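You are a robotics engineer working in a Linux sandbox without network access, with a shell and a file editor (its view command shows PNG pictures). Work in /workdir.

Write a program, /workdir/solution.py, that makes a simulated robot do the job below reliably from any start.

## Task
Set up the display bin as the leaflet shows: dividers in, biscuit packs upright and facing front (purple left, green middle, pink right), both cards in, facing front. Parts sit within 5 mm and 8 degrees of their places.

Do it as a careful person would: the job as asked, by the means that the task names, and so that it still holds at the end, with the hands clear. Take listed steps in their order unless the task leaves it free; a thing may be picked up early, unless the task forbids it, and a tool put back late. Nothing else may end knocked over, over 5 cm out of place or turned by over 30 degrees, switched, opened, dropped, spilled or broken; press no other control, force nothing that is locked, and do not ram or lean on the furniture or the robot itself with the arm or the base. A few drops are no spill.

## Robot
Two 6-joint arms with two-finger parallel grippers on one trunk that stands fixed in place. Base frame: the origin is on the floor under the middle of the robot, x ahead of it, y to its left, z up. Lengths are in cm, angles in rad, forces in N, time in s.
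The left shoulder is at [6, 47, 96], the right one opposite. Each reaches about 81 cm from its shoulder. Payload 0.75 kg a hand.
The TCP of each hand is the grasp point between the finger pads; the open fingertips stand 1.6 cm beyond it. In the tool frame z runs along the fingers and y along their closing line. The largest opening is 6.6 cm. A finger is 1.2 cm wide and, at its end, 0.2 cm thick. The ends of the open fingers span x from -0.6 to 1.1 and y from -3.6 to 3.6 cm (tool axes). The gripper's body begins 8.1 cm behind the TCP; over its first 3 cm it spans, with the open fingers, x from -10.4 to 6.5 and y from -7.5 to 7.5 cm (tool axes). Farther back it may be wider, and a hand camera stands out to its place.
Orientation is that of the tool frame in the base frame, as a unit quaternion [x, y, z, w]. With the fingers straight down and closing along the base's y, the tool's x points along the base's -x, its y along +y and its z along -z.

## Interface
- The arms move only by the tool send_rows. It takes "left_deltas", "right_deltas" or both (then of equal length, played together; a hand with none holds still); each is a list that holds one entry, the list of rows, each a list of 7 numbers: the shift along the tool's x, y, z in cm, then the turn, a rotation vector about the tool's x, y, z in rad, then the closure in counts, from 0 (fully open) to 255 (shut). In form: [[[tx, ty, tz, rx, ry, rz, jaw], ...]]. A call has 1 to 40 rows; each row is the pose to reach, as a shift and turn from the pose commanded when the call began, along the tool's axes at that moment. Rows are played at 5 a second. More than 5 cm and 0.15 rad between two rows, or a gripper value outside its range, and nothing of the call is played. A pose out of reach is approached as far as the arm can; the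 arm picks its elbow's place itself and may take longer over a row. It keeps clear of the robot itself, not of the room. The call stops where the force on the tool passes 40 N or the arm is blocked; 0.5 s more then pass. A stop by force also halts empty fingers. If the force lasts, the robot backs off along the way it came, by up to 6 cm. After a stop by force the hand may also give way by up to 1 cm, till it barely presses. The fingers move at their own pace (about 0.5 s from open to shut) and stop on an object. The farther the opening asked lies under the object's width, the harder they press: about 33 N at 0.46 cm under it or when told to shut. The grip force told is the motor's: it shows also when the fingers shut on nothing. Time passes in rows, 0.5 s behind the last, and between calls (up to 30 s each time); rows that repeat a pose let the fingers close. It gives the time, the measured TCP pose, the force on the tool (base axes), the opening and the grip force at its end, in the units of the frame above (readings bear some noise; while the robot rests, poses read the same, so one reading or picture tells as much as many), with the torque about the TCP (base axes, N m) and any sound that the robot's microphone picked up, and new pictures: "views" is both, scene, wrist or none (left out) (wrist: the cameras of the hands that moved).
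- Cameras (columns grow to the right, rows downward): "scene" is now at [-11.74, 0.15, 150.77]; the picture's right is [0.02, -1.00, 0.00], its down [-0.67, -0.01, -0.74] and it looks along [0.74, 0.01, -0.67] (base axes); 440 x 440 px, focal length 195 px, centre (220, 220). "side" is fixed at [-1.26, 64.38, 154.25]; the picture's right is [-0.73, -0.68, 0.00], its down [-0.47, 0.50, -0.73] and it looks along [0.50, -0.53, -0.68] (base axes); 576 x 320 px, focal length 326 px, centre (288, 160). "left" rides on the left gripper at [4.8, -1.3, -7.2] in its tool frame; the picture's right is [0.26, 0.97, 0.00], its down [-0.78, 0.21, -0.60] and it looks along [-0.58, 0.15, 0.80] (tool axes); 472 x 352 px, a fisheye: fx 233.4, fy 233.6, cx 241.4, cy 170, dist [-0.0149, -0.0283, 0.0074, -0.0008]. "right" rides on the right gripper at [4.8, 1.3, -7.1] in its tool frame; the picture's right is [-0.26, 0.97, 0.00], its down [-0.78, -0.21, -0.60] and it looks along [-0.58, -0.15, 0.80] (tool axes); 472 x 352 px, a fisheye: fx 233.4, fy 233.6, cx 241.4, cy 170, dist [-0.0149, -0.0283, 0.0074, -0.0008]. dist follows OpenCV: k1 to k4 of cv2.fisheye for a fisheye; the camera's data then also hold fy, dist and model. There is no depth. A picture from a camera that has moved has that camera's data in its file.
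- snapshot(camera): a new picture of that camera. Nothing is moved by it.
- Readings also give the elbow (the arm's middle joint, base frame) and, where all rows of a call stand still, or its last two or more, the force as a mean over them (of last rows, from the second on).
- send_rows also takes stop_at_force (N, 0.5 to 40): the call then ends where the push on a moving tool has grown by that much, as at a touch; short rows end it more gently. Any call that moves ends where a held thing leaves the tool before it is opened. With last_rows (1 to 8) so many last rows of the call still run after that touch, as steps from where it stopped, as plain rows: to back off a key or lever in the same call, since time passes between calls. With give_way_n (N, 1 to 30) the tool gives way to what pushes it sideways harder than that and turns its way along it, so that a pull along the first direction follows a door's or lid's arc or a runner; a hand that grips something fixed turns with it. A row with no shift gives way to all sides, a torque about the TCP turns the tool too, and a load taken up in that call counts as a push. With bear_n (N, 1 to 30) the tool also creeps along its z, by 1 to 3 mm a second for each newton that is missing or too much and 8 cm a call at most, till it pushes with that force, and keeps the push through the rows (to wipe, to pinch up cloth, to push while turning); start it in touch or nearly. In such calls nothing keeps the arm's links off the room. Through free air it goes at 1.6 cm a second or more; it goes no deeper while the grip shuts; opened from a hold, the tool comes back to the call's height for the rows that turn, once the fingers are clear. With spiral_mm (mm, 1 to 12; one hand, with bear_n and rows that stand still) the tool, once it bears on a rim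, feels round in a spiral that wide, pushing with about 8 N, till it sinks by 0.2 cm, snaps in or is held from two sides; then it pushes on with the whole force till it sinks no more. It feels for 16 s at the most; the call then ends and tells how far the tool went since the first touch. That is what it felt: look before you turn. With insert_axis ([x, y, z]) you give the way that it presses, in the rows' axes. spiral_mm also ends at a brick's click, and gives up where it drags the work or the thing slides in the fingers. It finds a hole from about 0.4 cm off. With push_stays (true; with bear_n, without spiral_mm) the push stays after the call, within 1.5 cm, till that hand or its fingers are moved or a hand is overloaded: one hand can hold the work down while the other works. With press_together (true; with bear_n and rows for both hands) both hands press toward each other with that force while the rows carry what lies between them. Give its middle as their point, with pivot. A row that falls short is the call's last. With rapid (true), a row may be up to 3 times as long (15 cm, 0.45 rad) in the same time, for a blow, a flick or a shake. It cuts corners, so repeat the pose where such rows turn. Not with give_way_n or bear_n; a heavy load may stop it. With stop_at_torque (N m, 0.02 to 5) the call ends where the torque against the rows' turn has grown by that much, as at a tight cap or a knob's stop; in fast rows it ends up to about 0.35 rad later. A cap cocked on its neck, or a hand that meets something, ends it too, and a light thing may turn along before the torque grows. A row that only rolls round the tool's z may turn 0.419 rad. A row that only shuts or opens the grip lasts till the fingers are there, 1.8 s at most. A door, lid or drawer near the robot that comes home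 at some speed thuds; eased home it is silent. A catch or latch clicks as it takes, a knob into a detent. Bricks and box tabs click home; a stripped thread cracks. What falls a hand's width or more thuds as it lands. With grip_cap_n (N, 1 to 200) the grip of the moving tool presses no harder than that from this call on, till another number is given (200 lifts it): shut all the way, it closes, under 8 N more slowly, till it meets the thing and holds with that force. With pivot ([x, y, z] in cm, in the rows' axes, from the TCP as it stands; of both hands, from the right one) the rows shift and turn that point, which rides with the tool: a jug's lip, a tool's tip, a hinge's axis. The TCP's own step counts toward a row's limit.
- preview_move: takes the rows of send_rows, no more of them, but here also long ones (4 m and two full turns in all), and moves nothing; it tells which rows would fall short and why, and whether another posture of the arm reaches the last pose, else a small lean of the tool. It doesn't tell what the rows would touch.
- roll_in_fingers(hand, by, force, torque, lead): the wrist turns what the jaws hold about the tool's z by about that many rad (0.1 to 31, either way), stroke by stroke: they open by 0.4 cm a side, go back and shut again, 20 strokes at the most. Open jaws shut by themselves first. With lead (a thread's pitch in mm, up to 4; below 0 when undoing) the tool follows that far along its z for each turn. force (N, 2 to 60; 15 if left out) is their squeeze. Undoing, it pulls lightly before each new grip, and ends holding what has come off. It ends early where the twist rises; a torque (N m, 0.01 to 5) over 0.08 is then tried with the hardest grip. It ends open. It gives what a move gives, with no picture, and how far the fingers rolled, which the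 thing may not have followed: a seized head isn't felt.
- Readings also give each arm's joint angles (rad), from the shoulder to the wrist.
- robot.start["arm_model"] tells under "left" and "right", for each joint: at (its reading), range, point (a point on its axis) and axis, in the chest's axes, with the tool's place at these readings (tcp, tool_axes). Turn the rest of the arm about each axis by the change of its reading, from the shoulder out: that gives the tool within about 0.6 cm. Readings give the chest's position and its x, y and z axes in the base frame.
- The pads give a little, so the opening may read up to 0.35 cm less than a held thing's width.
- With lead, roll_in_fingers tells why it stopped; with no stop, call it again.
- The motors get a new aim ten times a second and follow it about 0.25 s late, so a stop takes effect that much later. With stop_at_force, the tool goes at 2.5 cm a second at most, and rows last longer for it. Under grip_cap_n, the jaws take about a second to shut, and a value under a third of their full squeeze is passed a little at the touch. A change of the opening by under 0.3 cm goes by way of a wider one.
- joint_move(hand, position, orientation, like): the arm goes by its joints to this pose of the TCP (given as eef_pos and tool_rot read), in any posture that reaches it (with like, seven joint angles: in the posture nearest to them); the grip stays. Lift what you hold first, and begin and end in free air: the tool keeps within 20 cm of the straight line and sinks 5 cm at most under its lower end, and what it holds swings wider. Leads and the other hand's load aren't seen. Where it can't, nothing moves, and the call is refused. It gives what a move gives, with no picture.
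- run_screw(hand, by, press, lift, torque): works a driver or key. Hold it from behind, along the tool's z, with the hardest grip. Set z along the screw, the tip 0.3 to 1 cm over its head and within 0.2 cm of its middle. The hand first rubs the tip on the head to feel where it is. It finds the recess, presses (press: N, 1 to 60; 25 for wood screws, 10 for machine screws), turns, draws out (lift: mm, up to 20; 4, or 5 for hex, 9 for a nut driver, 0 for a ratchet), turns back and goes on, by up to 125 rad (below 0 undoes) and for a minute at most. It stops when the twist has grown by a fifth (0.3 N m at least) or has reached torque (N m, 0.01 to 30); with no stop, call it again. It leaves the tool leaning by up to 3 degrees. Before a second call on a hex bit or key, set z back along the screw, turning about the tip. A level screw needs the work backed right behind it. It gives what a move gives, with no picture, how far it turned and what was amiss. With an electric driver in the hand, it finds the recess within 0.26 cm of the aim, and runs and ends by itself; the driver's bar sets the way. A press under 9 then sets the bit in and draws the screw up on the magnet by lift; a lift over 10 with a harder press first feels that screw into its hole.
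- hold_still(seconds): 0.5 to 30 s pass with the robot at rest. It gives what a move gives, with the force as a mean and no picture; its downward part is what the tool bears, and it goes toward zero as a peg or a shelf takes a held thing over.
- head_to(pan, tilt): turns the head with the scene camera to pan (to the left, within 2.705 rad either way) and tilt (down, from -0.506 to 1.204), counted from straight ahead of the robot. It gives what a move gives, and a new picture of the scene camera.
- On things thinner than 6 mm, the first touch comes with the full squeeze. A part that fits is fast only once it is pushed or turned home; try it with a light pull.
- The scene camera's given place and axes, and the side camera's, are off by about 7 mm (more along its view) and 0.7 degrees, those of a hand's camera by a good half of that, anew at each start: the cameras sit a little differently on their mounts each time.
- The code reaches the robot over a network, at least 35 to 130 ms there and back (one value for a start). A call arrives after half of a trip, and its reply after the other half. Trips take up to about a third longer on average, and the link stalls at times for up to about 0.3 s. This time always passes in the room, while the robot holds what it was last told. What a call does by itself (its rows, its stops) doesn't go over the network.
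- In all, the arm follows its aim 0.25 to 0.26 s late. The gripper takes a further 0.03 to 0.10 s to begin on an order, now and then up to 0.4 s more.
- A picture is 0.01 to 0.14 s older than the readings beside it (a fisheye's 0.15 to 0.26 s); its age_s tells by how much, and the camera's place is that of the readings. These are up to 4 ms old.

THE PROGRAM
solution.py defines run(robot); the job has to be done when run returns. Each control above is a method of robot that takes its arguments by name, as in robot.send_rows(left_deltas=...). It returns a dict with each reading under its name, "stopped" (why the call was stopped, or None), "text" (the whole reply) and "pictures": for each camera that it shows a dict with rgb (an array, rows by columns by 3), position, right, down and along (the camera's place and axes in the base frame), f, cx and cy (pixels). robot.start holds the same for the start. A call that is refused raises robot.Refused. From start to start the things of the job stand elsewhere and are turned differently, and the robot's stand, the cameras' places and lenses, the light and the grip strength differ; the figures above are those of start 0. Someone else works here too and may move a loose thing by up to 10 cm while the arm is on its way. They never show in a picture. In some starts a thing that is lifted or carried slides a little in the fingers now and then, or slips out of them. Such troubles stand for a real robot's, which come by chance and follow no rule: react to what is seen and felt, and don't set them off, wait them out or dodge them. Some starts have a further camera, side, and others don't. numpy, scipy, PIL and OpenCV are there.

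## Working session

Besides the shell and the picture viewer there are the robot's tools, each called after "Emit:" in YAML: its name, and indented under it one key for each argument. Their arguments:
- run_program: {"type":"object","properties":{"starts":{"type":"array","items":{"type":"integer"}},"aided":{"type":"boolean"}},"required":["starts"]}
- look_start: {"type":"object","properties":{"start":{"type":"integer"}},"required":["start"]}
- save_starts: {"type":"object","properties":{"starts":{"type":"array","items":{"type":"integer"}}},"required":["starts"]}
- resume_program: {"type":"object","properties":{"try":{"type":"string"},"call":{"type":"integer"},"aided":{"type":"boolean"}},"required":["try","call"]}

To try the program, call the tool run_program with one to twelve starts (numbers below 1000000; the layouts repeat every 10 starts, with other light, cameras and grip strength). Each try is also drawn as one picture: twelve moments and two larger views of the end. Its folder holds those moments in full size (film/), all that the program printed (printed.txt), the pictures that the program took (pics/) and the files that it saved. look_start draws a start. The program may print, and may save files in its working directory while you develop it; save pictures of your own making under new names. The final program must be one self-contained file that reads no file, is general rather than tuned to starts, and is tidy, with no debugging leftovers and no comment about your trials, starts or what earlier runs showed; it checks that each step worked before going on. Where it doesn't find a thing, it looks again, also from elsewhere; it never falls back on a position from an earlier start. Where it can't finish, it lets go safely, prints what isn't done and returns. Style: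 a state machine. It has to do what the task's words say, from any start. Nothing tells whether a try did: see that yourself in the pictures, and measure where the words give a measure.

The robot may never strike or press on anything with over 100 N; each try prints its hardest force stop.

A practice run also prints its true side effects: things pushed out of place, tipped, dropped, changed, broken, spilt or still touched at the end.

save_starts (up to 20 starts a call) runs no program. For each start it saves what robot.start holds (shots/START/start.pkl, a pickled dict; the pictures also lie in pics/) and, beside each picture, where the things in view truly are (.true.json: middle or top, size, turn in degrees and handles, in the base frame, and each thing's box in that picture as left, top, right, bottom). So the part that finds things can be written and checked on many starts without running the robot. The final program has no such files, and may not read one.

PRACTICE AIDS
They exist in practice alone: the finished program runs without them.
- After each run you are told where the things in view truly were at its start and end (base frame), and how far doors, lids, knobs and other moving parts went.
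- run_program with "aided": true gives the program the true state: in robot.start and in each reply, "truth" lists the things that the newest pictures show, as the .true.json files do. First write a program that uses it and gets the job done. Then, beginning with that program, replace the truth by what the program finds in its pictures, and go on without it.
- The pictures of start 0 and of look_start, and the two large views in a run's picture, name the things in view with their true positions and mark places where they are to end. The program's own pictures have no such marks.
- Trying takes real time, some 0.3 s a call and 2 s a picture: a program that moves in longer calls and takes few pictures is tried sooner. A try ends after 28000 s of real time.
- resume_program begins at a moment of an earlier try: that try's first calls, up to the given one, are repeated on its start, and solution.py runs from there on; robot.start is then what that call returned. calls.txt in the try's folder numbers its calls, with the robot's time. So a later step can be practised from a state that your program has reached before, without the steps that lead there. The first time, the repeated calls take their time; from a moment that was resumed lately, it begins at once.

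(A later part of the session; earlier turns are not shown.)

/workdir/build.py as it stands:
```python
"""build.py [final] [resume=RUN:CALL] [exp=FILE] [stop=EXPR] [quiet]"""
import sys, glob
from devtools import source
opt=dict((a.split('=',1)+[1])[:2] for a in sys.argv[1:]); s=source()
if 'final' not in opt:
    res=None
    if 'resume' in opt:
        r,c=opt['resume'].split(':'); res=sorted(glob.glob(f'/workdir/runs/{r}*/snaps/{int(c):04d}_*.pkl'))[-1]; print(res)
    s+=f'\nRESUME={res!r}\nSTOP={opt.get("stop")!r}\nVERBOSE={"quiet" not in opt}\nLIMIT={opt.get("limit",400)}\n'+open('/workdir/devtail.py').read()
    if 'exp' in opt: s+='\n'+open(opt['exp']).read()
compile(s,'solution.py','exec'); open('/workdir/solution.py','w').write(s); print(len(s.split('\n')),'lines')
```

Emit:
resume_program:
  try: "027_start22"
  call: 199

```text
start 22: the program ran to its end; ended at 545 s after 118 calls; force stops 0; side effects: none; picture: runs/036_start22/film.png
truly, at the start (base frame, cm): bin divider middle [74.1, -34.7, 77.6], turned -62.0 degrees; bin divider middle [76.8, -33.3, 77.6], turned -62.0 degrees; price ticket middle [71.3, -36.2, 77.0], turned -62.0 degrees; header card middle [79.5, -31.9, 78.2], turned -62.0 degrees; blueberry biscuit pack middle [55.3, -44.6, 75.0], turned -111.0 degrees; blueberry biscuit pack middle [37.5, 21.7, 75.0], turned -108.0 degrees; blueberry biscuit pack middle [70.6, 33.8, 75.0], turned -66.0 degrees; blueberry biscuit pack middle [44.4, -31.9, 75.0], turned -126.0 degrees; blueberry biscuit pack middle [54.1, 21.6, 75.0], turned -116.0 degrees; matcha biscuit pack middle [54.1, -32.3, 75.0], turned -86.0 degrees; matcha biscuit pack middle [53.1, 32.3, 75.0], turned -8.0 degrees; matcha biscuit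 pack middle [45.4, -47.0, 75.0], turned -69.0 degrees; matcha biscuit pack middle [53.4, 48.6, 75.0], turned -85.0 degrees; matcha biscuit pack middle [62.5, 49.3, 75.0], turned -83.0 degrees; strawberry biscuit pack middle [43.9, 31.8, 75.0], turned -84.0 degrees; strawberry biscuit pack middle [45.7, -20.1, 75.0], turned -98.0 degrees
truly, at the end (base frame, cm): bin divider middle [42.0, 4.7, 77.5], turned -177.0 degrees; bin divider middle [42.5, -3.8, 77.5], turned -177.0 degrees; price ticket middle [50.8, -36.1, 77.0], turned -65.0 degrees; header card middle [58.8, -32.4, 78.2], turned -65.0 degrees; blueberry biscuit pack middle [37.2, -39.7, 75.0], turned 60.0 degrees; blueberry biscuit pack middle [37.5, 21.7, 75.0], turned -108.0 degrees; blueberry biscuit pack middle [70.6, 33.8, 75.0], turned -66.0 degrees; blueberry biscuit pack middle [27.3, -35.4, 75.0], turned -30.0 degrees; blueberry biscuit pack middle [54.1, 21.6, 75.0], turned -116.0 degrees; matcha biscuit pack middle [35.2, -27.9, 75.0], turned -30.0 degrees; matcha biscuit pack middle [53.1, 32.3, 75.0], turned -8.0 degrees; matcha biscuit pack middle [45.4, -47.0, 75.0], turned -69.0 degrees; matcha biscuit pack middle [53.4, 48.6, 75.0], turned -85.0 degrees; matcha biscuit pack middle [62.5, 49.3, 75.0], turned -83.0 degrees; strawberry biscuit pack middle [43.9, 31.8, 75.0], turned -84.0 degrees; strawberry biscuit pack middle [45.7, -20.1, 75.0], turned -98.0 degrees
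left divider, shift_pack: a pack is not where it was
  rack 0.86/45 [ 2.7 -0.5  0.3  0.   0.  -0.4]
  plate 0 0.98/55 [0.  0.1 1.4 6.  0.1 0. ]
  plate 1 0.97/67 [-0.2  0.3  2.   6.1  0.1 -0.1]
  plate 2 0.98/47 [ 0.5  0.7 -3.5 -7.3  0.  -0. ]
  plate 3 0.86/39 [-5.2  0.3  2.5  4.7 -0.  -0. ]
  rack 0.98/56 [ 2.4 -1.2  0.3  0.   0.  -1. ]
  plate 0 0.81/55 [-6.9  0.1  1.3  5.6 -0.  -0. ]
  plate 1 1.00/54 [-0.4  0.2  1.7  6.7  0.  -0. ]
  plate 2 1.00/47 [ 0.1  0.6 -3.4 -7.2  0.1 -0. ]
  plate 3 0.90/40 [-3.2 -0.8  1.3  2.3 -0.1 -0. ]
  rack 0.98/57 [ 1.4  0.   0.5 -0.   0.   0.4]
  plate 0 0.94/55 [0.2 0.2 1.1 5.6 0.1 0. ]
  plate 1 0.93/54 [-1.1  0.3  2.1  5.3 -0.1  0.1]
  plate 2 1.00/47 [ 0.1  0.7 -3.6 -7.4  0.   0.1]
  plate 3 0.86/39 [ 5.1 -0.8  1.2  2.   0.1  0. ]
  grasp 1.00/86 [-1.1 -1.  -0.   0.   0.1  0.1] 0.2
  grasp 0.95/81 [ 0.5 -0.  -0.5  0.  -0.1 -0.1] 0.2
  off [ 0.28  1.13 -1.14  0.28  0.93 -0.37]
  grasp 0.99/86 [-0.5  0.1 -0.2  0.   0.1 -0.1] 0.2
  off [-0.95  2.3   1.26 -0.95  1.95  1.52]
  grasp 1.00/85 [-0.2  0.  -0.2  0.   0.1  0.1] 0.2
  off [ 0.    0.58 -0.99 -0.    1.   -0.14]
placed left divider 0.96/49 [ 0.3  1.4 -0.2  0.1  0.4 -0.3]
  rack 0.94/71 [-1.  -0.3  0.6 -0.1  0.   0.2]
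  plate 0 0.95/55 [0.5 0.1 1.2 5.8 0.1 0. ]
  plate 2 0.97/66 [ 0.1  0.9 -3.5 -7.4 -0.1  0.1]
  plate 3 0.87/39 [ 5.3 -0.8  1.3  2.1  0.1  0.1]
  grasp 0.98/86 [-0.1  0.5  0.3 -0.   0.2  0.1] 0.2
  grasp 1.00/87 [ 1.1  0.4  0.4 -0.   0.  -0. ] 0.2
  off [0.42 1.27 0.02 0.42 1.35 0.34]
  grasp 1.00/86 [0.1 0.7 0.2 0.1 0.1 0. ] 0.2
  off [-0.06 -0.38  0.34 -0.06 -0.45 -0.11]
placed right divider 0.92/71 [ 0.3  1.6 -0.2  0.5  0.2 -0.5]
  table 74.09 offsets [array([-0.1, -0.1,  0.2, -1.5, -2.1, -1.9]), array([-0.5,  0.2, -0.7,  0.2,  1.8, -2.9])]
   bin [42.42  0.07] 2.6
   rack [ 54.81 -34.64] 24.1
   15 packs: pu 71.1 33.1 -66 c2; pu 54.5 21.1 -116 c2; pi 64.6 22.0 -87 c2; gr 63.1 48.7 -84 c2; pu 37.8 21.4 -108 c2; gr 54.0 48.0 -86 c2; gr 53.5 31.8 -8 c2; pi 42.0 48.5 -88 c2; pi 44.3 31.4 -84 c2; gr 45.1 -47.4 -70 c2; pi 54.5 -19.7 -88 c2; pi 45.7 -20.5 -98 c2; gr 35.1 -28.2 -30 c2; pu 37.0 -40.0 59 c2; pu 27.1 -35.7 -30 c2
calls 317 pictures 21 robot time 544.7 real 233 cpu 23
```

```bash
cd /workdir; rm -rf /tmp/src_037; cp -r src /tmp/src_037; python build.py quiet limit=2200
```

```text
2789 lines
```

Emit:
run_program:
  starts: [32,33,34,35,36,37,38,39,40,41,42,43]

```text
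start 32: the program ran to its end; ended at 1957 s after 1114 calls; force stops 0; side effects: none; picture: runs/037_start32/film.png
truly, at the start (base frame, cm): bin divider middle [74.1, -34.7, 77.6], turned -62.0 degrees; bin divider middle [76.8, -33.3, 77.6], turned -62.0 degrees; price ticket middle [71.3, -36.2, 77.0], turned -62.0 degrees; header card middle [79.5, -31.9, 78.2], turned -62.0 degrees; blueberry biscuit pack middle [55.3, -44.6, 75.0], turned -111.0 degrees; blueberry biscuit pack middle [37.5, 21.7, 75.0], turned -108.0 degrees; blueberry biscuit pack middle [70.6, 33.8, 75.0], turned -66.0 degrees; blueberry biscuit pack middle [44.4, -31.9, 75.0], turned -126.0 degrees; blueberry biscuit pack middle [54.1, 21.6, 75.0], turned -116.0 degrees; matcha biscuit pack middle [54.1, -32.3, 75.0], turned -86.0 degrees; matcha biscuit pack middle [53.1, 32.3, 75.0], turned -8.0 degrees; matcha biscuit pack middle [45.4, -47.0, 75.0], turned -69.0 degrees; matcha biscuit pack middle [53.4, 48.6, 75.0], turned -85.0 degrees; matcha biscuit pack middle [62.5, 49.3, 75.0], turned -83.0 degrees; strawberry biscuit pack middle [43.9, 31.8, 75.0], turned -84.0 degrees; strawberry biscuit pack middle [45.7, -20.1, 75.0], turned -98.0 degrees
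truly, at the end (base frame, cm): bin divider middle [50.5, 5.0, 77.5], turned -178.0 degrees; bin divider middle [50.8, -3.6, 77.5], turned -178.0 degrees; price ticket middle [41.0, 0.3, 77.1], turned -88.0 degrees; header card middle [61.0, 1.0, 82.7], turned -88.0 degrees; blueberry biscuit pack middle [57.0, 9.5, 77.2], turned -88.0 degrees; blueberry biscuit pack middle [50.6, 9.1, 77.2], turned -88.0 degrees; blueberry biscuit pack middle [44.2, 8.8, 77.2], turned -88.0 degrees; blueberry biscuit pack middle [47.4, 9.0, 77.2], turned -88.0 degrees; blueberry biscuit pack middle [53.8, 9.3, 77.2], turned -88.0 degrees; matcha biscuit pack middle [44.1, 0.7, 77.3], turned -88.0 degrees; matcha biscuit pack middle [50.6, 0.5, 77.3], turned -88.0 degrees; matcha biscuit pack middle [47.3, 0.6, 77.3], turned -88.0 degrees; matcha biscuit pack middle [56.9, 0.9, 77.3], turned -88.0 degrees; matcha biscuit pack middle [53.8, 0.6, 77.3], turned -88.0 degrees; strawberry biscuit pack middle [57.6, -7.6, 77.2], turned -88.0 degrees; strawberry biscuit pack middle [48.0, -7.8, 77.2], turned -88.0 degrees
push from [71.13 33.02] -66 expect [70.88 33.79] -37
green pack 1, take_pack: a pack is not where it was
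push from [64.79 21.87] -87 expect [64.76 21.06] -58
calls 1114 pictures 189 robot time 1956.9 real 3150 cpu 169

start 33: the program ran to its end; ended at 1838 s after 1050 calls; force stops 0; side effects: none; picture: runs/037_start33/film.png
truly, at the start (base frame, cm): bin divider middle [65.7, -35.1, 77.6], turned -104.0 degrees; bin divider middle [68.6, -35.8, 77.6], turned -104.0 degrees; price ticket middle [62.6, -34.3, 77.0], turned -104.0 degrees; header card middle [71.6, -36.5, 78.2], turned -104.0 degrees; blueberry biscuit pack middle [54.8, -45.8, 75.0], turned -89.0 degrees; blueberry biscuit pack middle [31.1, 15.7, 75.0], turned -81.0 degrees; blueberry biscuit pack middle [74.1, 31.6, 75.0], turned -93.0 degrees; blueberry biscuit pack middle [38.5, -31.9, 75.0], turned -97.0 degrees; blueberry biscuit pack middle [55.4, 20.8, 75.0], turned -108.0 degrees; matcha biscuit pack middle [52.4, -32.7, 75.0], turned -69.0 degrees; matcha biscuit pack middle [55.2, 31.2, 75.0], turned -78.0 degrees; matcha biscuit pack middle [45.1, -44.3, 75.0], turned -86.0 degrees; matcha biscuit pack middle [53.3, 46.3, 75.0], turned -94.0 degrees; matcha biscuit pack middle [61.9, 42.2, 75.0], turned -93.0 degrees; strawberry biscuit pack middle [42.4, 25.3, 75.0], turned -2.0 degrees; strawberry biscuit pack middle [41.2, -21.2, 75.0], turned -117.0 degrees
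truly, at the end (base frame, cm): bin divider middle [51.0, 5.1, 77.5], turned -175.0 degrees; bin divider middle [51.8, -3.4, 77.5], turned -175.0 degrees; price ticket middle [41.6, -0.1, 77.1], turned -85.0 degrees; header card middle [61.7, 1.8, 82.7], turned -85.0 degrees; blueberry biscuit pack middle [54.0, 10.0, 77.2], turned -85.0 degrees; blueberry biscuit pack middle [47.7, 8.9, 77.2], turned -85.0 degrees; blueberry biscuit pack middle [44.5, 8.6, 77.2], turned -85.0 degrees; blueberry biscuit pack middle [57.3, 9.9, 77.2], turned -85.0 degrees; blueberry biscuit pack middle [50.9, 9.5, 77.2], turned -85.0 degrees; matcha biscuit pack middle [48.4, 0.5, 77.2], turned -85.0 degrees; matcha biscuit pack middle [57.7, 1.5, 77.3], turned -85.0 degrees; matcha biscuit pack middle [44.9, 0.3, 77.3], turned -85.0 degrees; matcha biscuit pack middle [54.5, 1.1, 77.3], turned -85.0 degrees; matcha biscuit pack middle [51.3, 0.8, 77.3], turned -85.0 degrees; strawberry biscuit pack middle [58.7, -6.9, 77.2], turned -85.0 degrees; strawberry biscuit pack middle [52.4, -7.6, 77.2], turned -85.0 degrees
purple pack 5, hand_over: the right hand has lost its hold, the fingers stand at 4.03 cm
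push from [73.72 31.07] -94 expect [73.88 29.52] -34
push from [74.15 29.49] -61 expect [74.48 28.75] -31
push from [63.37 19.92] -90 expect [63.3  19.11] -61
push from [ 61.83 -20.39] -75 expect [ 62.06 -22.16] -130
calls 1050 pictures 174 robot time 1838.4 real 2977 cpu 148

start 34: the program ran to its end; ended at 1779 s after 1022 calls; force stops 0; side effects: none; picture: runs/037_start34/film.png
truly, at the start (base frame, cm): bin divider middle [66.1, -37.5, 77.6], turned -84.0 degrees; bin divider middle [69.1, -37.2, 77.6], turned -84.0 degrees; price ticket middle [63.0, -37.8, 77.0], turned -84.0 degrees; header card middle [72.1, -36.8, 78.2], turned -84.0 degrees; blueberry biscuit pack middle [52.4, -44.6, 75.0], turned -85.0 degrees; blueberry biscuit pack middle [39.2, 21.8, 75.0], turned -110.0 degrees; blueberry biscuit pack middle [67.2, 32.6, 75.0], turned -95.0 degrees; blueberry biscuit pack middle [33.9, -30.1, 75.0], turned -103.0 degrees; blueberry biscuit pack middle [51.6, 20.8, 75.0], turned -107.0 degrees; matcha biscuit pack middle [48.1, -32.5, 75.0], turned -99.0 degrees; matcha biscuit pack middle [55.2, 34.0, 75.0], turned -81.0 degrees; matcha biscuit pack middle [40.7, -42.3, 75.0], turned -84.0 degrees; matcha biscuit pack middle [54.3, 44.1, 75.0], turned -76.0 degrees; matcha biscuit pack middle [77.6, 35.0, 75.0], turned -115.0 degrees; strawberry biscuit pack middle [46.7, 33.0, 75.0], turned -81.0 degrees; strawberry biscuit pack middle [33.4, -13.3, 75.0], turned -99.0 degrees
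truly, at the end (base frame, cm): bin divider middle [50.1, 4.8, 77.5], turned -178.0 degrees; bin divider middle [50.5, -3.7, 77.5], turned -178.0 degrees; price ticket middle [40.6, 0.2, 77.1], turned -88.0 degrees; header card middle [60.7, 1.0, 82.7], turned -88.0 degrees; blueberry biscuit pack middle [53.4, 9.2, 77.2], turned -88.0 degrees; blueberry biscuit pack middle [47.0, 8.8, 77.2], turned -88.0 degrees; blueberry biscuit pack middle [43.8, 8.6, 77.2], turned -88.0 degrees; blueberry biscuit pack middle [56.6, 9.2, 77.2], turned -88.0 degrees; blueberry biscuit pack middle [50.2, 9.0, 77.2], turned -88.0 degrees; matcha biscuit pack middle [47.3, 0.2, 77.2], turned -88.0 degrees; matcha biscuit pack middle [53.4, 0.6, 77.3], turned -88.0 degrees; matcha biscuit pack middle [50.2, 0.4, 77.3], turned -88.0 degrees; matcha biscuit pack middle [56.6, 1.1, 77.3], turned -88.0 degrees; matcha biscuit pack middle [43.8, 0.2, 77.3], turned -88.0 degrees; strawberry biscuit pack middle [50.9, -7.8, 77.2], turned -88.0 degrees; strawberry biscuit pack middle [44.5, -8.0, 77.2], turned -88.0 degrees
push from [67.07 32.59] -94 expect [66.94 31.79] -65
push from [77.51 35.03] -115 expect [78.4  36.31] -175
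calls 1022 pictures 174 robot time 1779.4 real 2930 cpu 149

start 35: the program ran to its end; ended at 2187 s after 1163 calls; force stops 0; side effects: none; picture: runs/037_start35/film.png
truly, at the start (base frame, cm): bin divider middle [65.7, -36.3, 77.6], turned -98.0 degrees; bin divider middle [68.7, -36.7, 77.6], turned -98.0 degrees; price ticket middle [62.6, -35.9, 77.0], turned -98.0 degrees; header card middle [71.7, -37.1, 78.2], turned -98.0 degrees; blueberry biscuit pack middle [66.0, -53.1, 75.0], turned 118.0 degrees; blueberry biscuit pack middle [35.5, 9.8, 75.0], turned -62.0 degrees; blueberry biscuit pack middle [63.5, 28.0, 75.0], turned -92.0 degrees; blueberry biscuit pack middle [32.7, -31.2, 75.0], turned -129.0 degrees; blueberry biscuit pack middle [45.7, 15.6, 75.0], turned -75.0 degrees; matcha biscuit pack middle [51.7, -36.8, 75.0], turned -76.0 degrees; matcha biscuit pack middle [55.5, 21.0, 75.0], turned -94.0 degrees; matcha biscuit pack middle [53.3, -53.9, 75.0], turned -56.0 degrees; matcha biscuit pack middle [52.4, 34.7, 75.0], turned -81.0 degrees; matcha biscuit pack middle [64.6, 41.6, 75.0], turned -96.0 degrees; strawberry biscuit pack middle [43.3, 28.7, 75.0], turned -92.0 degrees; strawberry biscuit pack middle [45.6, -25.3, 75.0], turned -90.0 degrees
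truly, at the end (base frame, cm): bin divider middle [51.0, 0.0, 77.5], turned -178.0 degrees; bin divider middle [51.4, -8.5, 77.5], turned -178.0 degrees; price ticket middle [41.5, -4.6, 77.1], turned -88.0 degrees; header card middle [61.2, -3.9, 82.7], turned -88.0 degrees; blueberry biscuit pack middle [54.3, 4.3, 77.2], turned -88.0 degrees; blueberry biscuit pack middle [44.7, 3.9, 77.2], turned -88.0 degrees; blueberry biscuit pack middle [57.5, 4.4, 77.2], turned -88.0 degrees; blueberry biscuit pack middle [51.1, 4.2, 77.2], turned -88.0 degrees; blueberry biscuit pack middle [47.9, 3.9, 77.2], turned -88.0 degrees; matcha biscuit pack middle [47.9, -4.3, 77.3], turned -88.0 degrees; matcha biscuit pack middle [57.5, -4.3, 77.3], turned -88.0 degrees; matcha biscuit pack middle [51.1, -4.2, 77.3], turned -88.0 degrees; matcha biscuit pack middle [54.3, -4.3, 77.3], turned -88.0 degrees; matcha biscuit pack middle [44.8, -4.5, 77.3], turned -88.0 degrees; strawberry biscuit pack middle [58.2, -12.5, 77.2], turned -88.0 degrees; strawberry biscuit pack middle [51.8, -12.9, 77.2], turned -88.0 degrees
purple pack 4, hand_over: the left hand was stopped on its way
push from [39.05 21.25] -77 expect [40.11 20.91] -99
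green pack 2, take_pack: the right hand was stopped
green pack 2, take_pack: a pack is not where it was
push from [66.08 15.4 ] -105 expect [64.69 15.5 ] -43
calls 1163 pictures 186 robot time 2186.5 real 3480 cpu 163

start 36: the program ran to its end; ended at 1860 s after 1044 calls; force stops 0; side effects: none; picture: runs/037_start36/film.png
truly, at the start (base frame, cm): bin divider middle [71.3, -37.5, 77.6], turned -59.0 degrees; bin divider middle [73.9, -35.9, 77.6], turned -59.0 degrees; price ticket middle [68.6, -39.1, 77.0], turned -59.0 degrees; header card middle [76.5, -34.4, 78.2], turned -59.0 degrees; blueberry biscuit pack middle [54.0, -44.3, 75.0], turned -78.0 degrees; blueberry biscuit pack middle [44.9, 21.5, 75.0], turned -110.0 degrees; blueberry biscuit pack middle [62.3, 31.1, 75.0], turned -98.0 degrees; blueberry biscuit pack middle [39.5, -31.9, 75.0], turned -131.0 degrees; blueberry biscuit pack middle [54.8, 20.1, 75.0], turned -90.0 degrees; matcha biscuit pack middle [52.6, -33.8, 75.0], turned -87.0 degrees; matcha biscuit pack middle [52.8, 32.7, 75.0], turned -98.0 degrees; matcha biscuit pack middle [39.2, -44.3, 75.0], turned -51.0 degrees; matcha biscuit pack middle [57.0, 44.7, 75.0], turned -91.0 degrees; matcha biscuit pack middle [73.8, 34.4, 75.0], turned -97.0 degrees; strawberry biscuit pack middle [43.9, 32.3, 75.0], turned -107.0 degrees; strawberry biscuit pack middle [45.6, -19.8, 75.0], turned -75.0 degrees
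truly, at the end (base frame, cm): bin divider middle [51.0, 3.9, 77.5], turned 178.0 degrees; bin divider middle [50.7, -4.7, 77.5], turned 178.0 degrees; price ticket middle [41.1, -0.1, 77.1], turned -92.0 degrees; header card middle [61.2, -0.8, 82.7], turned -92.0 degrees; blueberry biscuit pack middle [44.9, 8.2, 77.2], turned -92.0 degrees; blueberry biscuit pack middle [51.3, 8.0, 77.2], turned -92.0 degrees; blueberry biscuit pack middle [54.5, 8.0, 77.2], turned -92.0 degrees; blueberry biscuit pack middle [57.7, 8.0, 77.2], turned -92.0 degrees; blueberry biscuit pack middle [48.1, 8.2, 77.2], turned -92.0 degrees; matcha biscuit pack middle [47.5, -0.2, 77.3], turned -92.0 degrees; matcha biscuit pack middle [53.9, -0.4, 77.3], turned -92.0 degrees; matcha biscuit pack middle [50.7, -0.7, 77.3], turned -92.0 degrees; matcha biscuit pack middle [57.2, -0.7, 77.3], turned -92.0 degrees; matcha biscuit pack middle [44.3, -0.1, 77.3], turned -92.0 degrees; strawberry biscuit pack middle [54.0, -9.1, 77.2], turned -92.0 degrees; strawberry biscuit pack middle [50.8, -8.6, 77.2], turned -92.0 degrees
purple pack 4, insert: the purple pack 4 has slid too far in the fingers
push from [73.75 34.88] -97 expect [75.14 34.98] -35
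push from [65.38 21.43] -96 expect [65.54 22.22] -66
calls 1044 pictures 174 robot time 1859.8 real 3080 cpu 146

start 37: the program ran to its end; ended at 1888 s after 1059 calls; force stops 0; side effects: none; picture: runs/037_start37/film.png
truly, at the start (base frame, cm): bin divider middle [75.6, -31.4, 77.6], turned -121.0 degrees; bin divider middle [78.2, -33.0, 77.6], turned -121.0 degrees; price ticket middle [72.9, -29.8, 77.0], turned -121.0 degrees; header card middle [80.8, -34.6, 78.2], turned -121.0 degrees; blueberry biscuit pack middle [57.6, -46.6, 75.0], turned -60.0 degrees; blueberry biscuit pack middle [38.3, 21.2, 75.0], turned -90.0 degrees; blueberry biscuit pack middle [72.2, 33.8, 75.0], turned -78.0 degrees; blueberry biscuit pack middle [34.7, -31.8, 75.0], turned -119.0 degrees; blueberry biscuit pack middle [48.3, 21.2, 75.0], turned -106.0 degrees; matcha biscuit pack middle [56.9, -33.7, 75.0], turned 81.0 degrees; matcha biscuit pack middle [55.4, 33.2, 75.0], turned -56.0 degrees; matcha biscuit pack middle [39.4, -44.5, 75.0], turned -102.0 degrees; matcha biscuit pack middle [55.0, 45.0, 75.0], turned -91.0 degrees; matcha biscuit pack middle [68.2, 45.7, 75.0], turned -115.0 degrees; strawberry biscuit pack middle [34.9, 32.4, 75.0], turned -73.0 degrees; strawberry biscuit pack middle [32.0, -15.1, 75.0], turned -87.0 degrees
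truly, at the end (base frame, cm): bin divider middle [51.1, 4.3, 77.5], turned 177.0 degrees; bin divider middle [50.7, -4.2, 77.5], turned 177.0 degrees; price ticket middle [41.2, 0.5, 77.1], turned -93.0 degrees; header card middle [61.3, -0.4, 82.7], turned -93.0 degrees; blueberry biscuit pack middle [58.0, 8.3, 77.2], turned -93.0 degrees; blueberry biscuit pack middle [54.8, 8.7, 77.2], turned -93.0 degrees; blueberry biscuit pack middle [45.2, 8.7, 77.2], turned -93.0 degrees; blueberry biscuit pack middle [51.6, 8.6, 77.2], turned -93.0 degrees; blueberry biscuit pack middle [48.4, 8.7, 77.2], turned -93.0 degrees; matcha biscuit pack middle [47.6, 0.2, 77.3], turned -93.0 degrees; matcha biscuit pack middle [54.1, -0.1, 77.3], turned -93.0 degrees; matcha biscuit pack middle [50.8, 0.3, 77.3], turned -93.0 degrees; matcha biscuit pack middle [57.2, -0.3, 77.3], turned -93.0 degrees; matcha biscuit pack middle [44.4, 0.3, 77.3], turned -93.0 degrees; strawberry biscuit pack middle [47.5, -8.1, 77.2], turned -93.0 degrees; strawberry biscuit pack middle [50.7, -8.3, 77.2], turned -93.0 degrees
left divider, shift_pack: the right fingers shut to 0.00 cm, not to 5.80
left divider, shift_pack: a pack is not where it was
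purple pack 4, hand_over: the left hand was stopped on its way
push from [71.15 34.33] -77 expect [71.25 33.53] -47
push from [71.64 33.75] -65 expect [70.96 33.5 ] -34
push from [ 58.62 -19.43] -66 expect [ 59.18 -20.33] -90
calls 1059 pictures 175 robot time 1887.9 real 3114 cpu 153

start 38: the program ran to its end; ended at 1813 s after 1024 calls; force stops 0; side effects: none; picture: runs/037_start38/film.png
truly, at the start (base frame, cm): bin divider middle [73.3, -34.9, 77.6], turned -109.0 degrees; bin divider middle [76.1, -35.8, 77.6], turned -109.0 degrees; price ticket middle [70.3, -33.8, 77.0], turned -109.0 degrees; header card middle [79.0, -36.8, 78.2], turned -109.0 degrees; blueberry biscuit pack middle [57.7, -44.2, 75.0], turned -152.0 degrees; blueberry biscuit pack middle [35.5, 17.1, 75.0], turned -83.0 degrees; blueberry biscuit pack middle [62.3, 32.4, 75.0], turned -92.0 degrees; blueberry biscuit pack middle [33.6, -23.4, 75.0], turned -62.0 degrees; blueberry biscuit pack middle [46.0, 20.7, 75.0], turned -70.0 degrees; matcha biscuit pack middle [47.4, -33.0, 75.0], turned -59.0 degrees; matcha biscuit pack middle [54.3, 33.2, 75.0], turned -86.0 degrees; matcha biscuit pack middle [36.6, -40.5, 75.0], turned -59.0 degrees; matcha biscuit pack middle [54.7, 48.6, 75.0], turned -113.0 degrees; matcha biscuit pack middle [76.8, 39.5, 75.0], turned -103.0 degrees; strawberry biscuit pack middle [40.9, 33.3, 75.0], turned -112.0 degrees; strawberry biscuit pack middle [45.3, -21.6, 75.0], turned -77.0 degrees
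truly, at the end (base frame, cm): bin divider middle [50.6, 4.7, 77.5], turned -178.0 degrees; bin divider middle [50.9, -3.8, 77.5], turned -178.0 degrees; price ticket middle [41.0, 0.0, 77.1], turned -88.0 degrees; header card middle [61.1, 0.8, 82.7], turned -88.0 degrees; blueberry biscuit pack middle [53.8, 9.3, 77.2], turned -88.0 degrees; blueberry biscuit pack middle [44.3, 8.5, 77.2], turned -88.0 degrees; blueberry biscuit pack middle [50.5, 8.8, 77.3], turned -88.0 degrees; blueberry biscuit pack middle [56.8, 9.5, 77.3], turned -88.0 degrees; blueberry biscuit pack middle [47.5, 8.6, 77.2], turned -88.0 degrees; matcha biscuit pack middle [54.0, 0.3, 77.3], turned -88.0 degrees; matcha biscuit pack middle [57.0, 0.6, 77.3], turned -88.0 degrees; matcha biscuit pack middle [50.6, 0.3, 77.3], turned -88.0 degrees; matcha biscuit pack middle [18.1, 0.7, 75.0], turned -126.0 degrees; matcha biscuit pack middle [77.2, 38.8, 75.0], turned -37.0 degrees; strawberry biscuit pack middle [54.4, -7.9, 77.3], turned -88.0 degrees; strawberry biscuit pack middle [51.3, -8.1, 77.2], turned -88.0 degrees
left divider, shift_pack: a pack is not where it was
green pack 5, hand_over: the left hand has lost its hold, the fingers stand at 4.00 cm
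push from [77.33 39.18] -104 expect [77.35 36.99] -35
green pack 2, push_part: a green part lies where it cannot be got at
green pack 2, push_part: a green part lies where it cannot be got at
green pack 2, push_part: a green part lies where it cannot be got at
green pack 2, push_part: a green part lies where it cannot be got at
green pack 2, push_part: a green part lies where it cannot be got at
green pack 2, push_part: a green part lies where it cannot be got at
green pack 2, push_part: a green part lies where it cannot be got at
green pack 2, push_part: a green part lies where it cannot be got at
green pack 2, push_part: a green part lies where it cannot be got at
green pack 1, push_part: a green part lies where it cannot be got at
green pack 1, push_part: a green part lies where it cannot be got at
green pack 1, push_part: a green part lies where it cannot be got at
green pack 1, push_part: a green part lies where it cannot be got at
green pack 1, push_part: a green part lies where it cannot be got at
green pack 1, push_part: a green part lies where it cannot be got at
green pack 1, push_part: a green part lies where it cannot be got at
green pack 1, push_part: a green part lies where it cannot be got at
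green pack 1, push_part: a green part lies where it cannot be got at
push from [64.39 21.42] -97 expect [64.22 20.64] -68
calls 1024 pictures 178 robot time 1813.2 real 2913 cpu 171

start 39: the program ran to its end; ended at 1768 s after 949 calls; force stops 0; side effects: none; picture: runs/037_start39/film.png
truly, at the start (base frame, cm): bin divider middle [67.0, -41.1, 77.6], turned -75.0 degrees; bin divider middle [69.9, -40.3, 77.6], turned -75.0 degrees; price ticket middle [63.9, -41.9, 77.0], turned -75.0 degrees; header card middle [72.8, -39.5, 78.2], turned -75.0 degrees; blueberry biscuit pack middle [54.8, -52.7, 75.0], turned -84.0 degrees; blueberry biscuit pack middle [37.1, 17.1, 75.0], turned -47.0 degrees; blueberry biscuit pack middle [67.3, 27.6, 75.0], turned -48.0 degrees; blueberry biscuit pack middle [35.1, -27.5, 75.0], turned -75.0 degrees; blueberry biscuit pack middle [56.0, 16.0, 75.0], turned -94.0 degrees; matcha biscuit pack middle [54.6, -38.3, 75.0], turned -67.0 degrees; matcha biscuit pack middle [57.6, 26.9, 75.0], turned -87.0 degrees; matcha biscuit pack middle [32.3, -47.0, 75.0], turned -47.0 degrees; matcha biscuit pack middle [53.2, 38.6, 75.0], turned -108.0 degrees; matcha biscuit pack middle [66.4, 43.9, 75.0], turned -80.0 degrees; strawberry biscuit pack middle [34.6, 28.3, 75.0], turned -74.0 degrees; strawberry biscuit pack middle [35.5, -14.7, 75.0], turned -119.0 degrees
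truly, at the end (base frame, cm): bin divider middle [51.5, 0.0, 77.5], turned -178.0 degrees; bin divider middle [51.9, -8.7, 77.5], turned -178.0 degrees; price ticket middle [42.0, -4.7, 77.1], turned -88.0 degrees; header card middle [62.1, -4.0, 82.7], turned -88.0 degrees; blueberry biscuit pack middle [48.4, 4.0, 77.2], turned -88.0 degrees; blueberry biscuit pack middle [45.2, 3.7, 77.2], turned -88.0 degrees; blueberry biscuit pack middle [58.0, 4.4, 77.2], turned -88.0 degrees; blueberry biscuit pack middle [51.6, 4.2, 77.2], turned -88.0 degrees; blueberry biscuit pack middle [54.8, 4.2, 77.2], turned -88.0 degrees; matcha biscuit pack middle [48.4, -4.6, 77.3], turned -88.0 degrees; matcha biscuit pack middle [58.0, -4.0, 77.3], turned -88.0 degrees; matcha biscuit pack middle [51.6, -4.5, 77.3], turned -88.0 degrees; matcha biscuit pack middle [54.8, -4.4, 77.3], turned -88.0 degrees; matcha biscuit pack middle [45.2, -4.6, 77.3], turned -88.0 degrees; strawberry biscuit pack middle [58.7, -12.7, 77.2], turned -88.0 degrees; strawberry biscuit pack middle [45.9, -13.3, 77.2], turned -88.0 degrees
push from [66.89 43.62] -81 expect [66.94 42.82] -51
push from [65.71 14.86] -106 expect [64.32 14.97] -44
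calls 949 pictures 166 robot time 1767.5 real 2889 cpu 148

start 40: the program ran to its end; ended at 2042 s after 1103 calls; force stops 0; side effects: none; picture: runs/037_start40/film.png
truly, at the start (base frame, cm): bin divider middle [72.4, -35.4, 77.6], turned -90.0 degrees; bin divider middle [75.4, -35.4, 77.6], turned -90.0 degrees; price ticket middle [69.2, -35.5, 77.0], turned -90.0 degrees; header card middle [78.4, -35.4, 78.2], turned -90.0 degrees; blueberry biscuit pack middle [59.7, -44.3, 75.0], turned -117.0 degrees; blueberry biscuit pack middle [41.5, 21.9, 75.0], turned -100.0 degrees; blueberry biscuit pack middle [63.7, 31.8, 75.0], turned -56.0 degrees; blueberry biscuit pack middle [33.4, -33.4, 75.0], turned -134.0 degrees; blueberry biscuit pack middle [54.2, 20.1, 75.0], turned -110.0 degrees; matcha biscuit pack middle [46.8, -32.9, 75.0], turned -99.0 degrees; matcha biscuit pack middle [52.2, 31.8, 75.0], turned -94.0 degrees; matcha biscuit pack middle [48.6, -47.6, 75.0], turned -101.0 degrees; matcha biscuit pack middle [52.5, 48.5, 75.0], turned -94.0 degrees; matcha biscuit pack middle [77.4, 39.0, 75.0], turned -92.0 degrees; strawberry biscuit pack middle [42.9, 32.2, 75.0], turned -93.0 degrees; strawberry biscuit pack middle [41.6, -19.9, 75.0], turned -70.0 degrees
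truly, at the end (base frame, cm): bin divider middle [50.9, 4.7, 77.5], turned -178.0 degrees; bin divider middle [51.3, -3.9, 77.5], turned -178.0 degrees; price ticket middle [41.2, 0.0, 77.1], turned -88.0 degrees; header card middle [61.5, 0.8, 82.7], turned -88.0 degrees; blueberry biscuit pack middle [44.6, 8.6, 77.2], turned -88.0 degrees; blueberry biscuit pack middle [51.0, 8.9, 77.2], turned -88.0 degrees; blueberry biscuit pack middle [54.2, 9.0, 77.2], turned -88.0 degrees; blueberry biscuit pack middle [57.4, 9.2, 77.2], turned -88.0 degrees; blueberry biscuit pack middle [47.8, 8.7, 77.2], turned -88.0 degrees; matcha biscuit pack middle [47.9, 0.6, 77.3], turned -88.0 degrees; matcha biscuit pack middle [54.2, 0.5, 77.3], turned -88.0 degrees; matcha biscuit pack middle [51.1, 0.7, 77.3], turned -88.0 degrees; matcha biscuit pack middle [57.4, 0.7, 77.3], turned -88.0 degrees; matcha biscuit pack middle [44.6, -0.1, 77.3], turned -88.0 degrees; strawberry biscuit pack middle [54.9, -7.9, 77.2], turned -88.0 degrees; strawberry biscuit pack middle [51.7, -8.2, 77.2], turned -88.0 degrees
purple pack 1: no such part is to be seen
push from [77.8  38.25] -93 expect [78.44 40.04] -167
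push from [64.91 19.54] -105 expect [64.63 18.79] -76
calls 1103 pictures 202 robot time 2042.4 real 3253 cpu 187

start 41: the program ran to its end; ended at 1696 s after 953 calls; force stops 0; side effects: none; picture: runs/037_start41/film.png
truly, at the start (base frame, cm): bin divider middle [67.9, -32.4, 77.6], turned -123.0 degrees; bin divider middle [70.4, -34.0, 77.6], turned -123.0 degrees; price ticket middle [65.2, -30.7, 77.0], turned -123.0 degrees; header card middle [72.9, -35.7, 78.2], turned -123.0 degrees; blueberry biscuit pack middle [55.2, -46.9, 75.0], turned -82.0 degrees; blueberry biscuit pack middle [34.3, 18.8, 75.0], turned -81.0 degrees; blueberry biscuit pack middle [71.6, 33.0, 75.0], turned -87.0 degrees; blueberry biscuit pack middle [45.0, -33.9, 75.0], turned -91.0 degrees; blueberry biscuit pack middle [47.4, 20.5, 75.0], turned -112.0 degrees; matcha biscuit pack middle [52.6, -35.3, 75.0], turned -89.0 degrees; matcha biscuit pack middle [54.2, 33.6, 75.0], turned -107.0 degrees; matcha biscuit pack middle [36.6, -45.1, 75.0], turned -77.0 degrees; matcha biscuit pack middle [52.4, 45.2, 75.0], turned -88.0 degrees; matcha biscuit pack middle [62.1, 46.1, 75.0], turned -97.0 degrees; strawberry biscuit pack middle [37.1, 31.9, 75.0], turned -68.0 degrees; strawberry biscuit pack middle [33.7, -15.9, 75.0], turned -52.0 degrees
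truly, at the end (base frame, cm): bin divider middle [50.7, 3.7, 77.5], turned 178.0 degrees; bin divider middle [50.4, -4.8, 77.5], turned 178.0 degrees; price ticket middle [40.8, -0.4, 77.1], turned -92.0 degrees; header card middle [60.9, -1.0, 82.7], turned -92.0 degrees; blueberry biscuit pack middle [51.0, 7.9, 77.2], turned -92.0 degrees; blueberry biscuit pack middle [47.8, 7.8, 77.2], turned -92.0 degrees; blueberry biscuit pack middle [44.6, 8.0, 77.2], turned -92.0 degrees; blueberry biscuit pack middle [57.1, 7.7, 77.3], turned -92.0 degrees; blueberry biscuit pack middle [54.2, 7.6, 77.2], turned -92.0 degrees; matcha biscuit pack middle [47.2, -0.4, 77.3], turned -92.0 degrees; matcha biscuit pack middle [53.6, -0.7, 77.3], turned -92.0 degrees; matcha biscuit pack middle [44.0, -0.3, 77.3], turned -92.0 degrees; matcha biscuit pack middle [50.4, -0.6, 77.3], turned -92.0 degrees; matcha biscuit pack middle [56.8, -1.1, 77.3], turned -92.0 degrees; strawberry biscuit pack middle [53.7, -9.3, 77.2], turned -92.0 degrees; strawberry biscuit pack middle [47.3, -8.9, 77.2], turned -92.0 degrees
push from [71.71 32.97] -87 expect [71.36 34.49] -27
push from [71.68 33.04] -85 expect [70.96 33.03] -54
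push from [71.47 32.56] -65 expect [70.79 32.31] -34
push from [64.69 19.56] -115 expect [64.29 18.05] -55
calls 953 pictures 168 robot time 1696.3 real 2740 cpu 136

start 42: the program ran to its end; ended at 3216 s after 1669 calls; force stops 0; side effects: none; picture: runs/037_start42/film.png
truly, at the start (base frame, cm): bin divider middle [74.1, -34.7, 77.6], turned -62.0 degrees; bin divider middle [76.8, -33.3, 77.6], turned -62.0 degrees; price ticket middle [71.3, -36.2, 77.0], turned -62.0 degrees; header card middle [79.5, -31.9, 78.2], turned -62.0 degrees; blueberry biscuit pack middle [55.3, -44.6, 75.0], turned -111.0 degrees; blueberry biscuit pack middle [37.5, 21.7, 75.0], turned -108.0 degrees; blueberry biscuit pack middle [70.6, 33.8, 75.0], turned -66.0 degrees; blueberry biscuit pack middle [44.4, -31.9, 75.0], turned -126.0 degrees; blueberry biscuit pack middle [54.1, 21.6, 75.0], turned -116.0 degrees; matcha biscuit pack middle [54.1, -32.3, 75.0], turned -86.0 degrees; matcha biscuit pack middle [53.1, 32.3, 75.0], turned -8.0 degrees; matcha biscuit pack middle [45.4, -47.0, 75.0], turned -69.0 degrees; matcha biscuit pack middle [53.4, 48.6, 75.0], turned -85.0 degrees; matcha biscuit pack middle [62.5, 49.3, 75.0], turned -83.0 degrees; strawberry biscuit pack middle [43.9, 31.8, 75.0], turned -84.0 degrees; strawberry biscuit pack middle [45.7, -20.1, 75.0], turned -98.0 degrees
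truly, at the end (base frame, cm): bin divider middle [48.9, 5.1, 77.5], turned -177.0 degrees; bin divider middle [49.4, -3.4, 77.5], turned -177.0 degrees; price ticket middle [39.3, 0.2, 77.1], turned -87.0 degrees; header card middle [59.5, 1.4, 82.7], turned -87.0 degrees; blueberry biscuit pack middle [55.3, 9.7, 77.2], turned -87.0 degrees; blueberry biscuit pack middle [49.0, 9.1, 77.2], turned -87.0 degrees; blueberry biscuit pack middle [42.6, 8.7, 77.2], turned -87.0 degrees; blueberry biscuit pack middle [45.8, 9.0, 77.2], turned -87.0 degrees; blueberry biscuit pack middle [52.2, 9.3, 77.2], turned -87.0 degrees; matcha biscuit pack middle [45.9, 0.8, 77.3], turned -87.0 degrees; matcha biscuit pack middle [52.3, 0.9, 77.3], turned -87.0 degrees; matcha biscuit pack middle [49.1, 0.7, 77.3], turned -87.0 degrees; matcha biscuit pack middle [55.5, 1.1, 77.3], turned -87.0 degrees; matcha biscuit pack middle [42.7, 0.4, 77.3], turned -87.0 degrees; strawberry biscuit pack middle [49.9, -7.4, 77.2], turned -87.0 degrees; strawberry biscuit pack middle [46.7, -7.8, 77.2], turned -87.0 degrees
left divider, shift_pack: the right hand was stopped
push from [71.06 33.1 ] -66 expect [70.81 33.86] -37
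green pack 4, take_pack: the left hand was stopped
pink pack 4, hand_over: the left hand was stopped on its way
pink pack 3, take_pack: a pack is not where it was
push from [64.76 21.95] -87 expect [64.74 21.15] -57
price ticket, insert: the price ticket has slid too far in the fingers
price ticket, insert: the right hand met something on its way down
price ticket, insert: the price ticket has slid too far in the fingers
price ticket, insert: the price ticket did not sit in its place
price ticket, insert: the right hand met something on its way down
price ticket, insert: the price ticket has slid too far in the fingers
calls 1669 pictures 247 robot time 3216.4 real 4502 cpu 228

start 43: the program ran to its end; ended at 1630 s after 938 calls; force stops 0; side effects: none; picture: runs/037_start43/film.png
truly, at the start (base frame, cm): bin divider middle [65.7, -35.1, 77.6], turned -104.0 degrees; bin divider middle [68.6, -35.8, 77.6], turned -104.0 degrees; price ticket middle [62.6, -34.3, 77.0], turned -104.0 degrees; header card middle [71.6, -36.5, 78.2], turned -104.0 degrees; blueberry biscuit pack middle [54.8, -45.8, 75.0], turned -89.0 degrees; blueberry biscuit pack middle [31.1, 15.7, 75.0], turned -81.0 degrees; blueberry biscuit pack middle [74.1, 31.6, 75.0], turned -93.0 degrees; blueberry biscuit pack middle [38.5, -31.9, 75.0], turned -97.0 degrees; blueberry biscuit pack middle [55.4, 20.8, 75.0], turned -108.0 degrees; matcha biscuit pack middle [52.4, -32.7, 75.0], turned -69.0 degrees; matcha biscuit pack middle [55.2, 31.2, 75.0], turned -78.0 degrees; matcha biscuit pack middle [45.1, -44.3, 75.0], turned -86.0 degrees; matcha biscuit pack middle [53.3, 46.3, 75.0], turned -94.0 degrees; matcha biscuit pack middle [61.9, 42.2,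 75.0], turned -93.0 degrees; strawberry biscuit pack middle [42.4, 25.3, 75.0], turned -2.0 degrees; strawberry biscuit pack middle [41.2, -21.2, 75.0], turned -117.0 degrees
truly, at the end (base frame, cm): bin divider middle [50.1, 5.2, 77.5], turned -177.0 degrees; bin divider middle [50.5, -3.3, 77.5], turned -177.0 degrees; price ticket middle [40.4, 0.4, 77.1], turned -87.0 degrees; header card middle [60.7, 1.4, 82.7], turned -87.0 degrees; blueberry biscuit pack middle [53.3, 9.7, 77.2], turned -87.0 degrees; blueberry biscuit pack middle [46.9, 9.1, 77.2], turned -87.0 degrees; blueberry biscuit pack middle [43.7, 8.9, 77.2], turned -87.0 degrees; blueberry biscuit pack middle [56.5, 9.9, 77.2], turned -87.0 degrees; blueberry biscuit pack middle [50.1, 9.1, 77.2], turned -87.0 degrees; matcha biscuit pack middle [47.0, 0.6, 77.3], turned -87.0 degrees; matcha biscuit pack middle [53.4, 1.0, 77.3], turned -87.0 degrees; matcha biscuit pack middle [43.8, 0.7, 77.3], turned -87.0 degrees; matcha biscuit pack middle [50.2, 0.7, 77.3], turned -87.0 degrees; matcha biscuit pack middle [56.6, 1.2, 77.3], turned -87.0 degrees; strawberry biscuit pack middle [57.4, -7.3, 77.2], turned -87.0 degrees; strawberry biscuit pack middle [50.9, -7.3, 77.2], turned -87.0 degrees
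push from [73.66 31.08] -94 expect [73.82 29.53] -34
push from [63.34 19.94] -90 expect [63.27 19.14] -60
push from [ 61.83 -20.35] -75 expect [ 62.07 -22.12] -130
calls 938 pictures 161 robot time 1630.0 real 2655 cpu 134
```

```bash
cd /workdir; cat t29.py | head -20; python t29.py 037 2>&1 | cut -c1-250; grep -c "^placed" runs/037_*/trace.txt | tr '\n' ' '; grep -H "call [0-9]*\]" runs/037_*/trace.txt | cut -c10-220
```

```text
import glob,re,numpy as np,sys
np.set_printoptions(precision=1,suppress=True,linewidth=170)
D={}
for f in sorted(glob.glob(f'runs/{sys.argv[1]}*/trace.txt')):
    for l in open(f):
        m=re.match(r'placed (.*) ([\d.]+)/(\d+) \[(.*)\]',l)
        if m:
            k='pack' if 'pack' in m[1] else m[1].split()[-1]
            D.setdefault(k,[]).append([float(m[2])*100,int(m[3]),*map(float,m[4].split())])
for k,v in D.items():
    v=np.array(v); print(k,len(v)); print('  min',v.min(0),'\n  5% ',np.percentile(v,5,0),'\n  med',np.median(v,0),'\n  95%',np.percentile(v,95,0),'\n  max',v.max(0))
divider 24
  min [77.  46.  -0.8  0.8 -1.1 -2.1 -0.3 -1.1] 
  5%  [81.9 48.1 -0.6  1.  -0.9 -1.3 -0.1 -1. ] 
  med [91.5 65.5  0.3  1.7 -0.2 -0.1  0.4 -0.6] 
  95% [96.8 74.7  0.8  2.1  0.1  0.5  1.1 -0. ] 
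  max [100.   75.    0.9   2.2   0.2   0.7   1.1   0.1]
pack 178
  min [76.  30.  -3.  -1.8 -1.4 -0.5 -1.6 -0.7] 
  5%  [81.  32.  -1.9 -1.4 -1.  -0.1 -1.2 -0.4] 
  med [92.  33.   0.3 -0.7 -0.3  0.2  0.   0.1] 
  95% [97.  39.   2.6  0.   0.4  0.9  1.3  0.7] 
  max [100.   42.    3.    0.4   0.8   1.1   1.6   1.1]
ticket 13
  min [92.  66.  -1.7 -6.9 -1.1 -1.1 -0.7 -2.7] 
  5%  [93.8 66.  -1.  -2.5 -0.9 -0.8 -0.7 -1.1] 
  med [99.  66.   0.1  1.2 -0.5 -0.1 -0.2  0.3] 
  95% [100.   66.    0.9   1.8   1.1   1.9   1.4   0.6] 
  max [100.   66.    1.    1.9   2.5   2.4   3.1   0.6]
card 12
  min [68.  81.  -1.6  0.7 -0.5 -0.8 -0.9 -0.7] 
  5%  [68.  83.2 -1.4  0.8 -0.5 -0.6 -0.8 -0.6] 
  med [73.5 88.  -0.2  1.4  0.4  0.7 -0.3  0.2] 
  95% [86.3 90.   0.6  1.7  1.   1.3  0.8  0.5] 
  max [88.  90.   0.7  1.8  1.1  1.6  0.8  0.5]
runs/037_start32/trace.txt:19 runs/037_start33/trace.txt:19 runs/037_start34/trace.txt:19 runs/037_start35/trace.txt:19 runs/037_start36/trace.txt:19 runs/037_start37/trace.txt:19 runs/037_start38/trace.txt:17 runs/037_start39/trace.txt:19 runs/037_start40/trace.txt:19 runs/037_start41/trace.txt:19 runs/037_start42/trace.txt:20 runs/037_start43/trace.txt:19 start33/trace.txt:  [call 250] None ['heard: thud']
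start33/trace.txt:  [call 254] stopped in row 1 (right hand): the held thing left the tool; the commanded pose is now the measured one []
start35/trace.txt:  [call 314] stopped in row 10 (left hand): the held thing left the tool; the commanded pose is now the measured one []
start35/trace.txt:  [call 622] stopped in row 5 (right hand): the held thing left the tool; the commanded pose is now the measured one []
start37/trace.txt:  [call 330] stopped in row 9 (left hand): the held thing left the tool; the commanded pose is now the measured one []
start38/trace.txt:  [call 482] None ['heard: thud']
start42/trace.txt:  [call 191] stopped in row 5 (right hand): the held thing left the tool; the commanded pose is now the measured one []
start42/trace.txt:  [call 900] stopped in row 4 (left hand): the held thing left the tool; the commanded pose is now the measured one []
start42/trace.txt:  [call 1116] stopped in row 3 (left hand): the held thing left the tool; the commanded pose is now the measured one []
```

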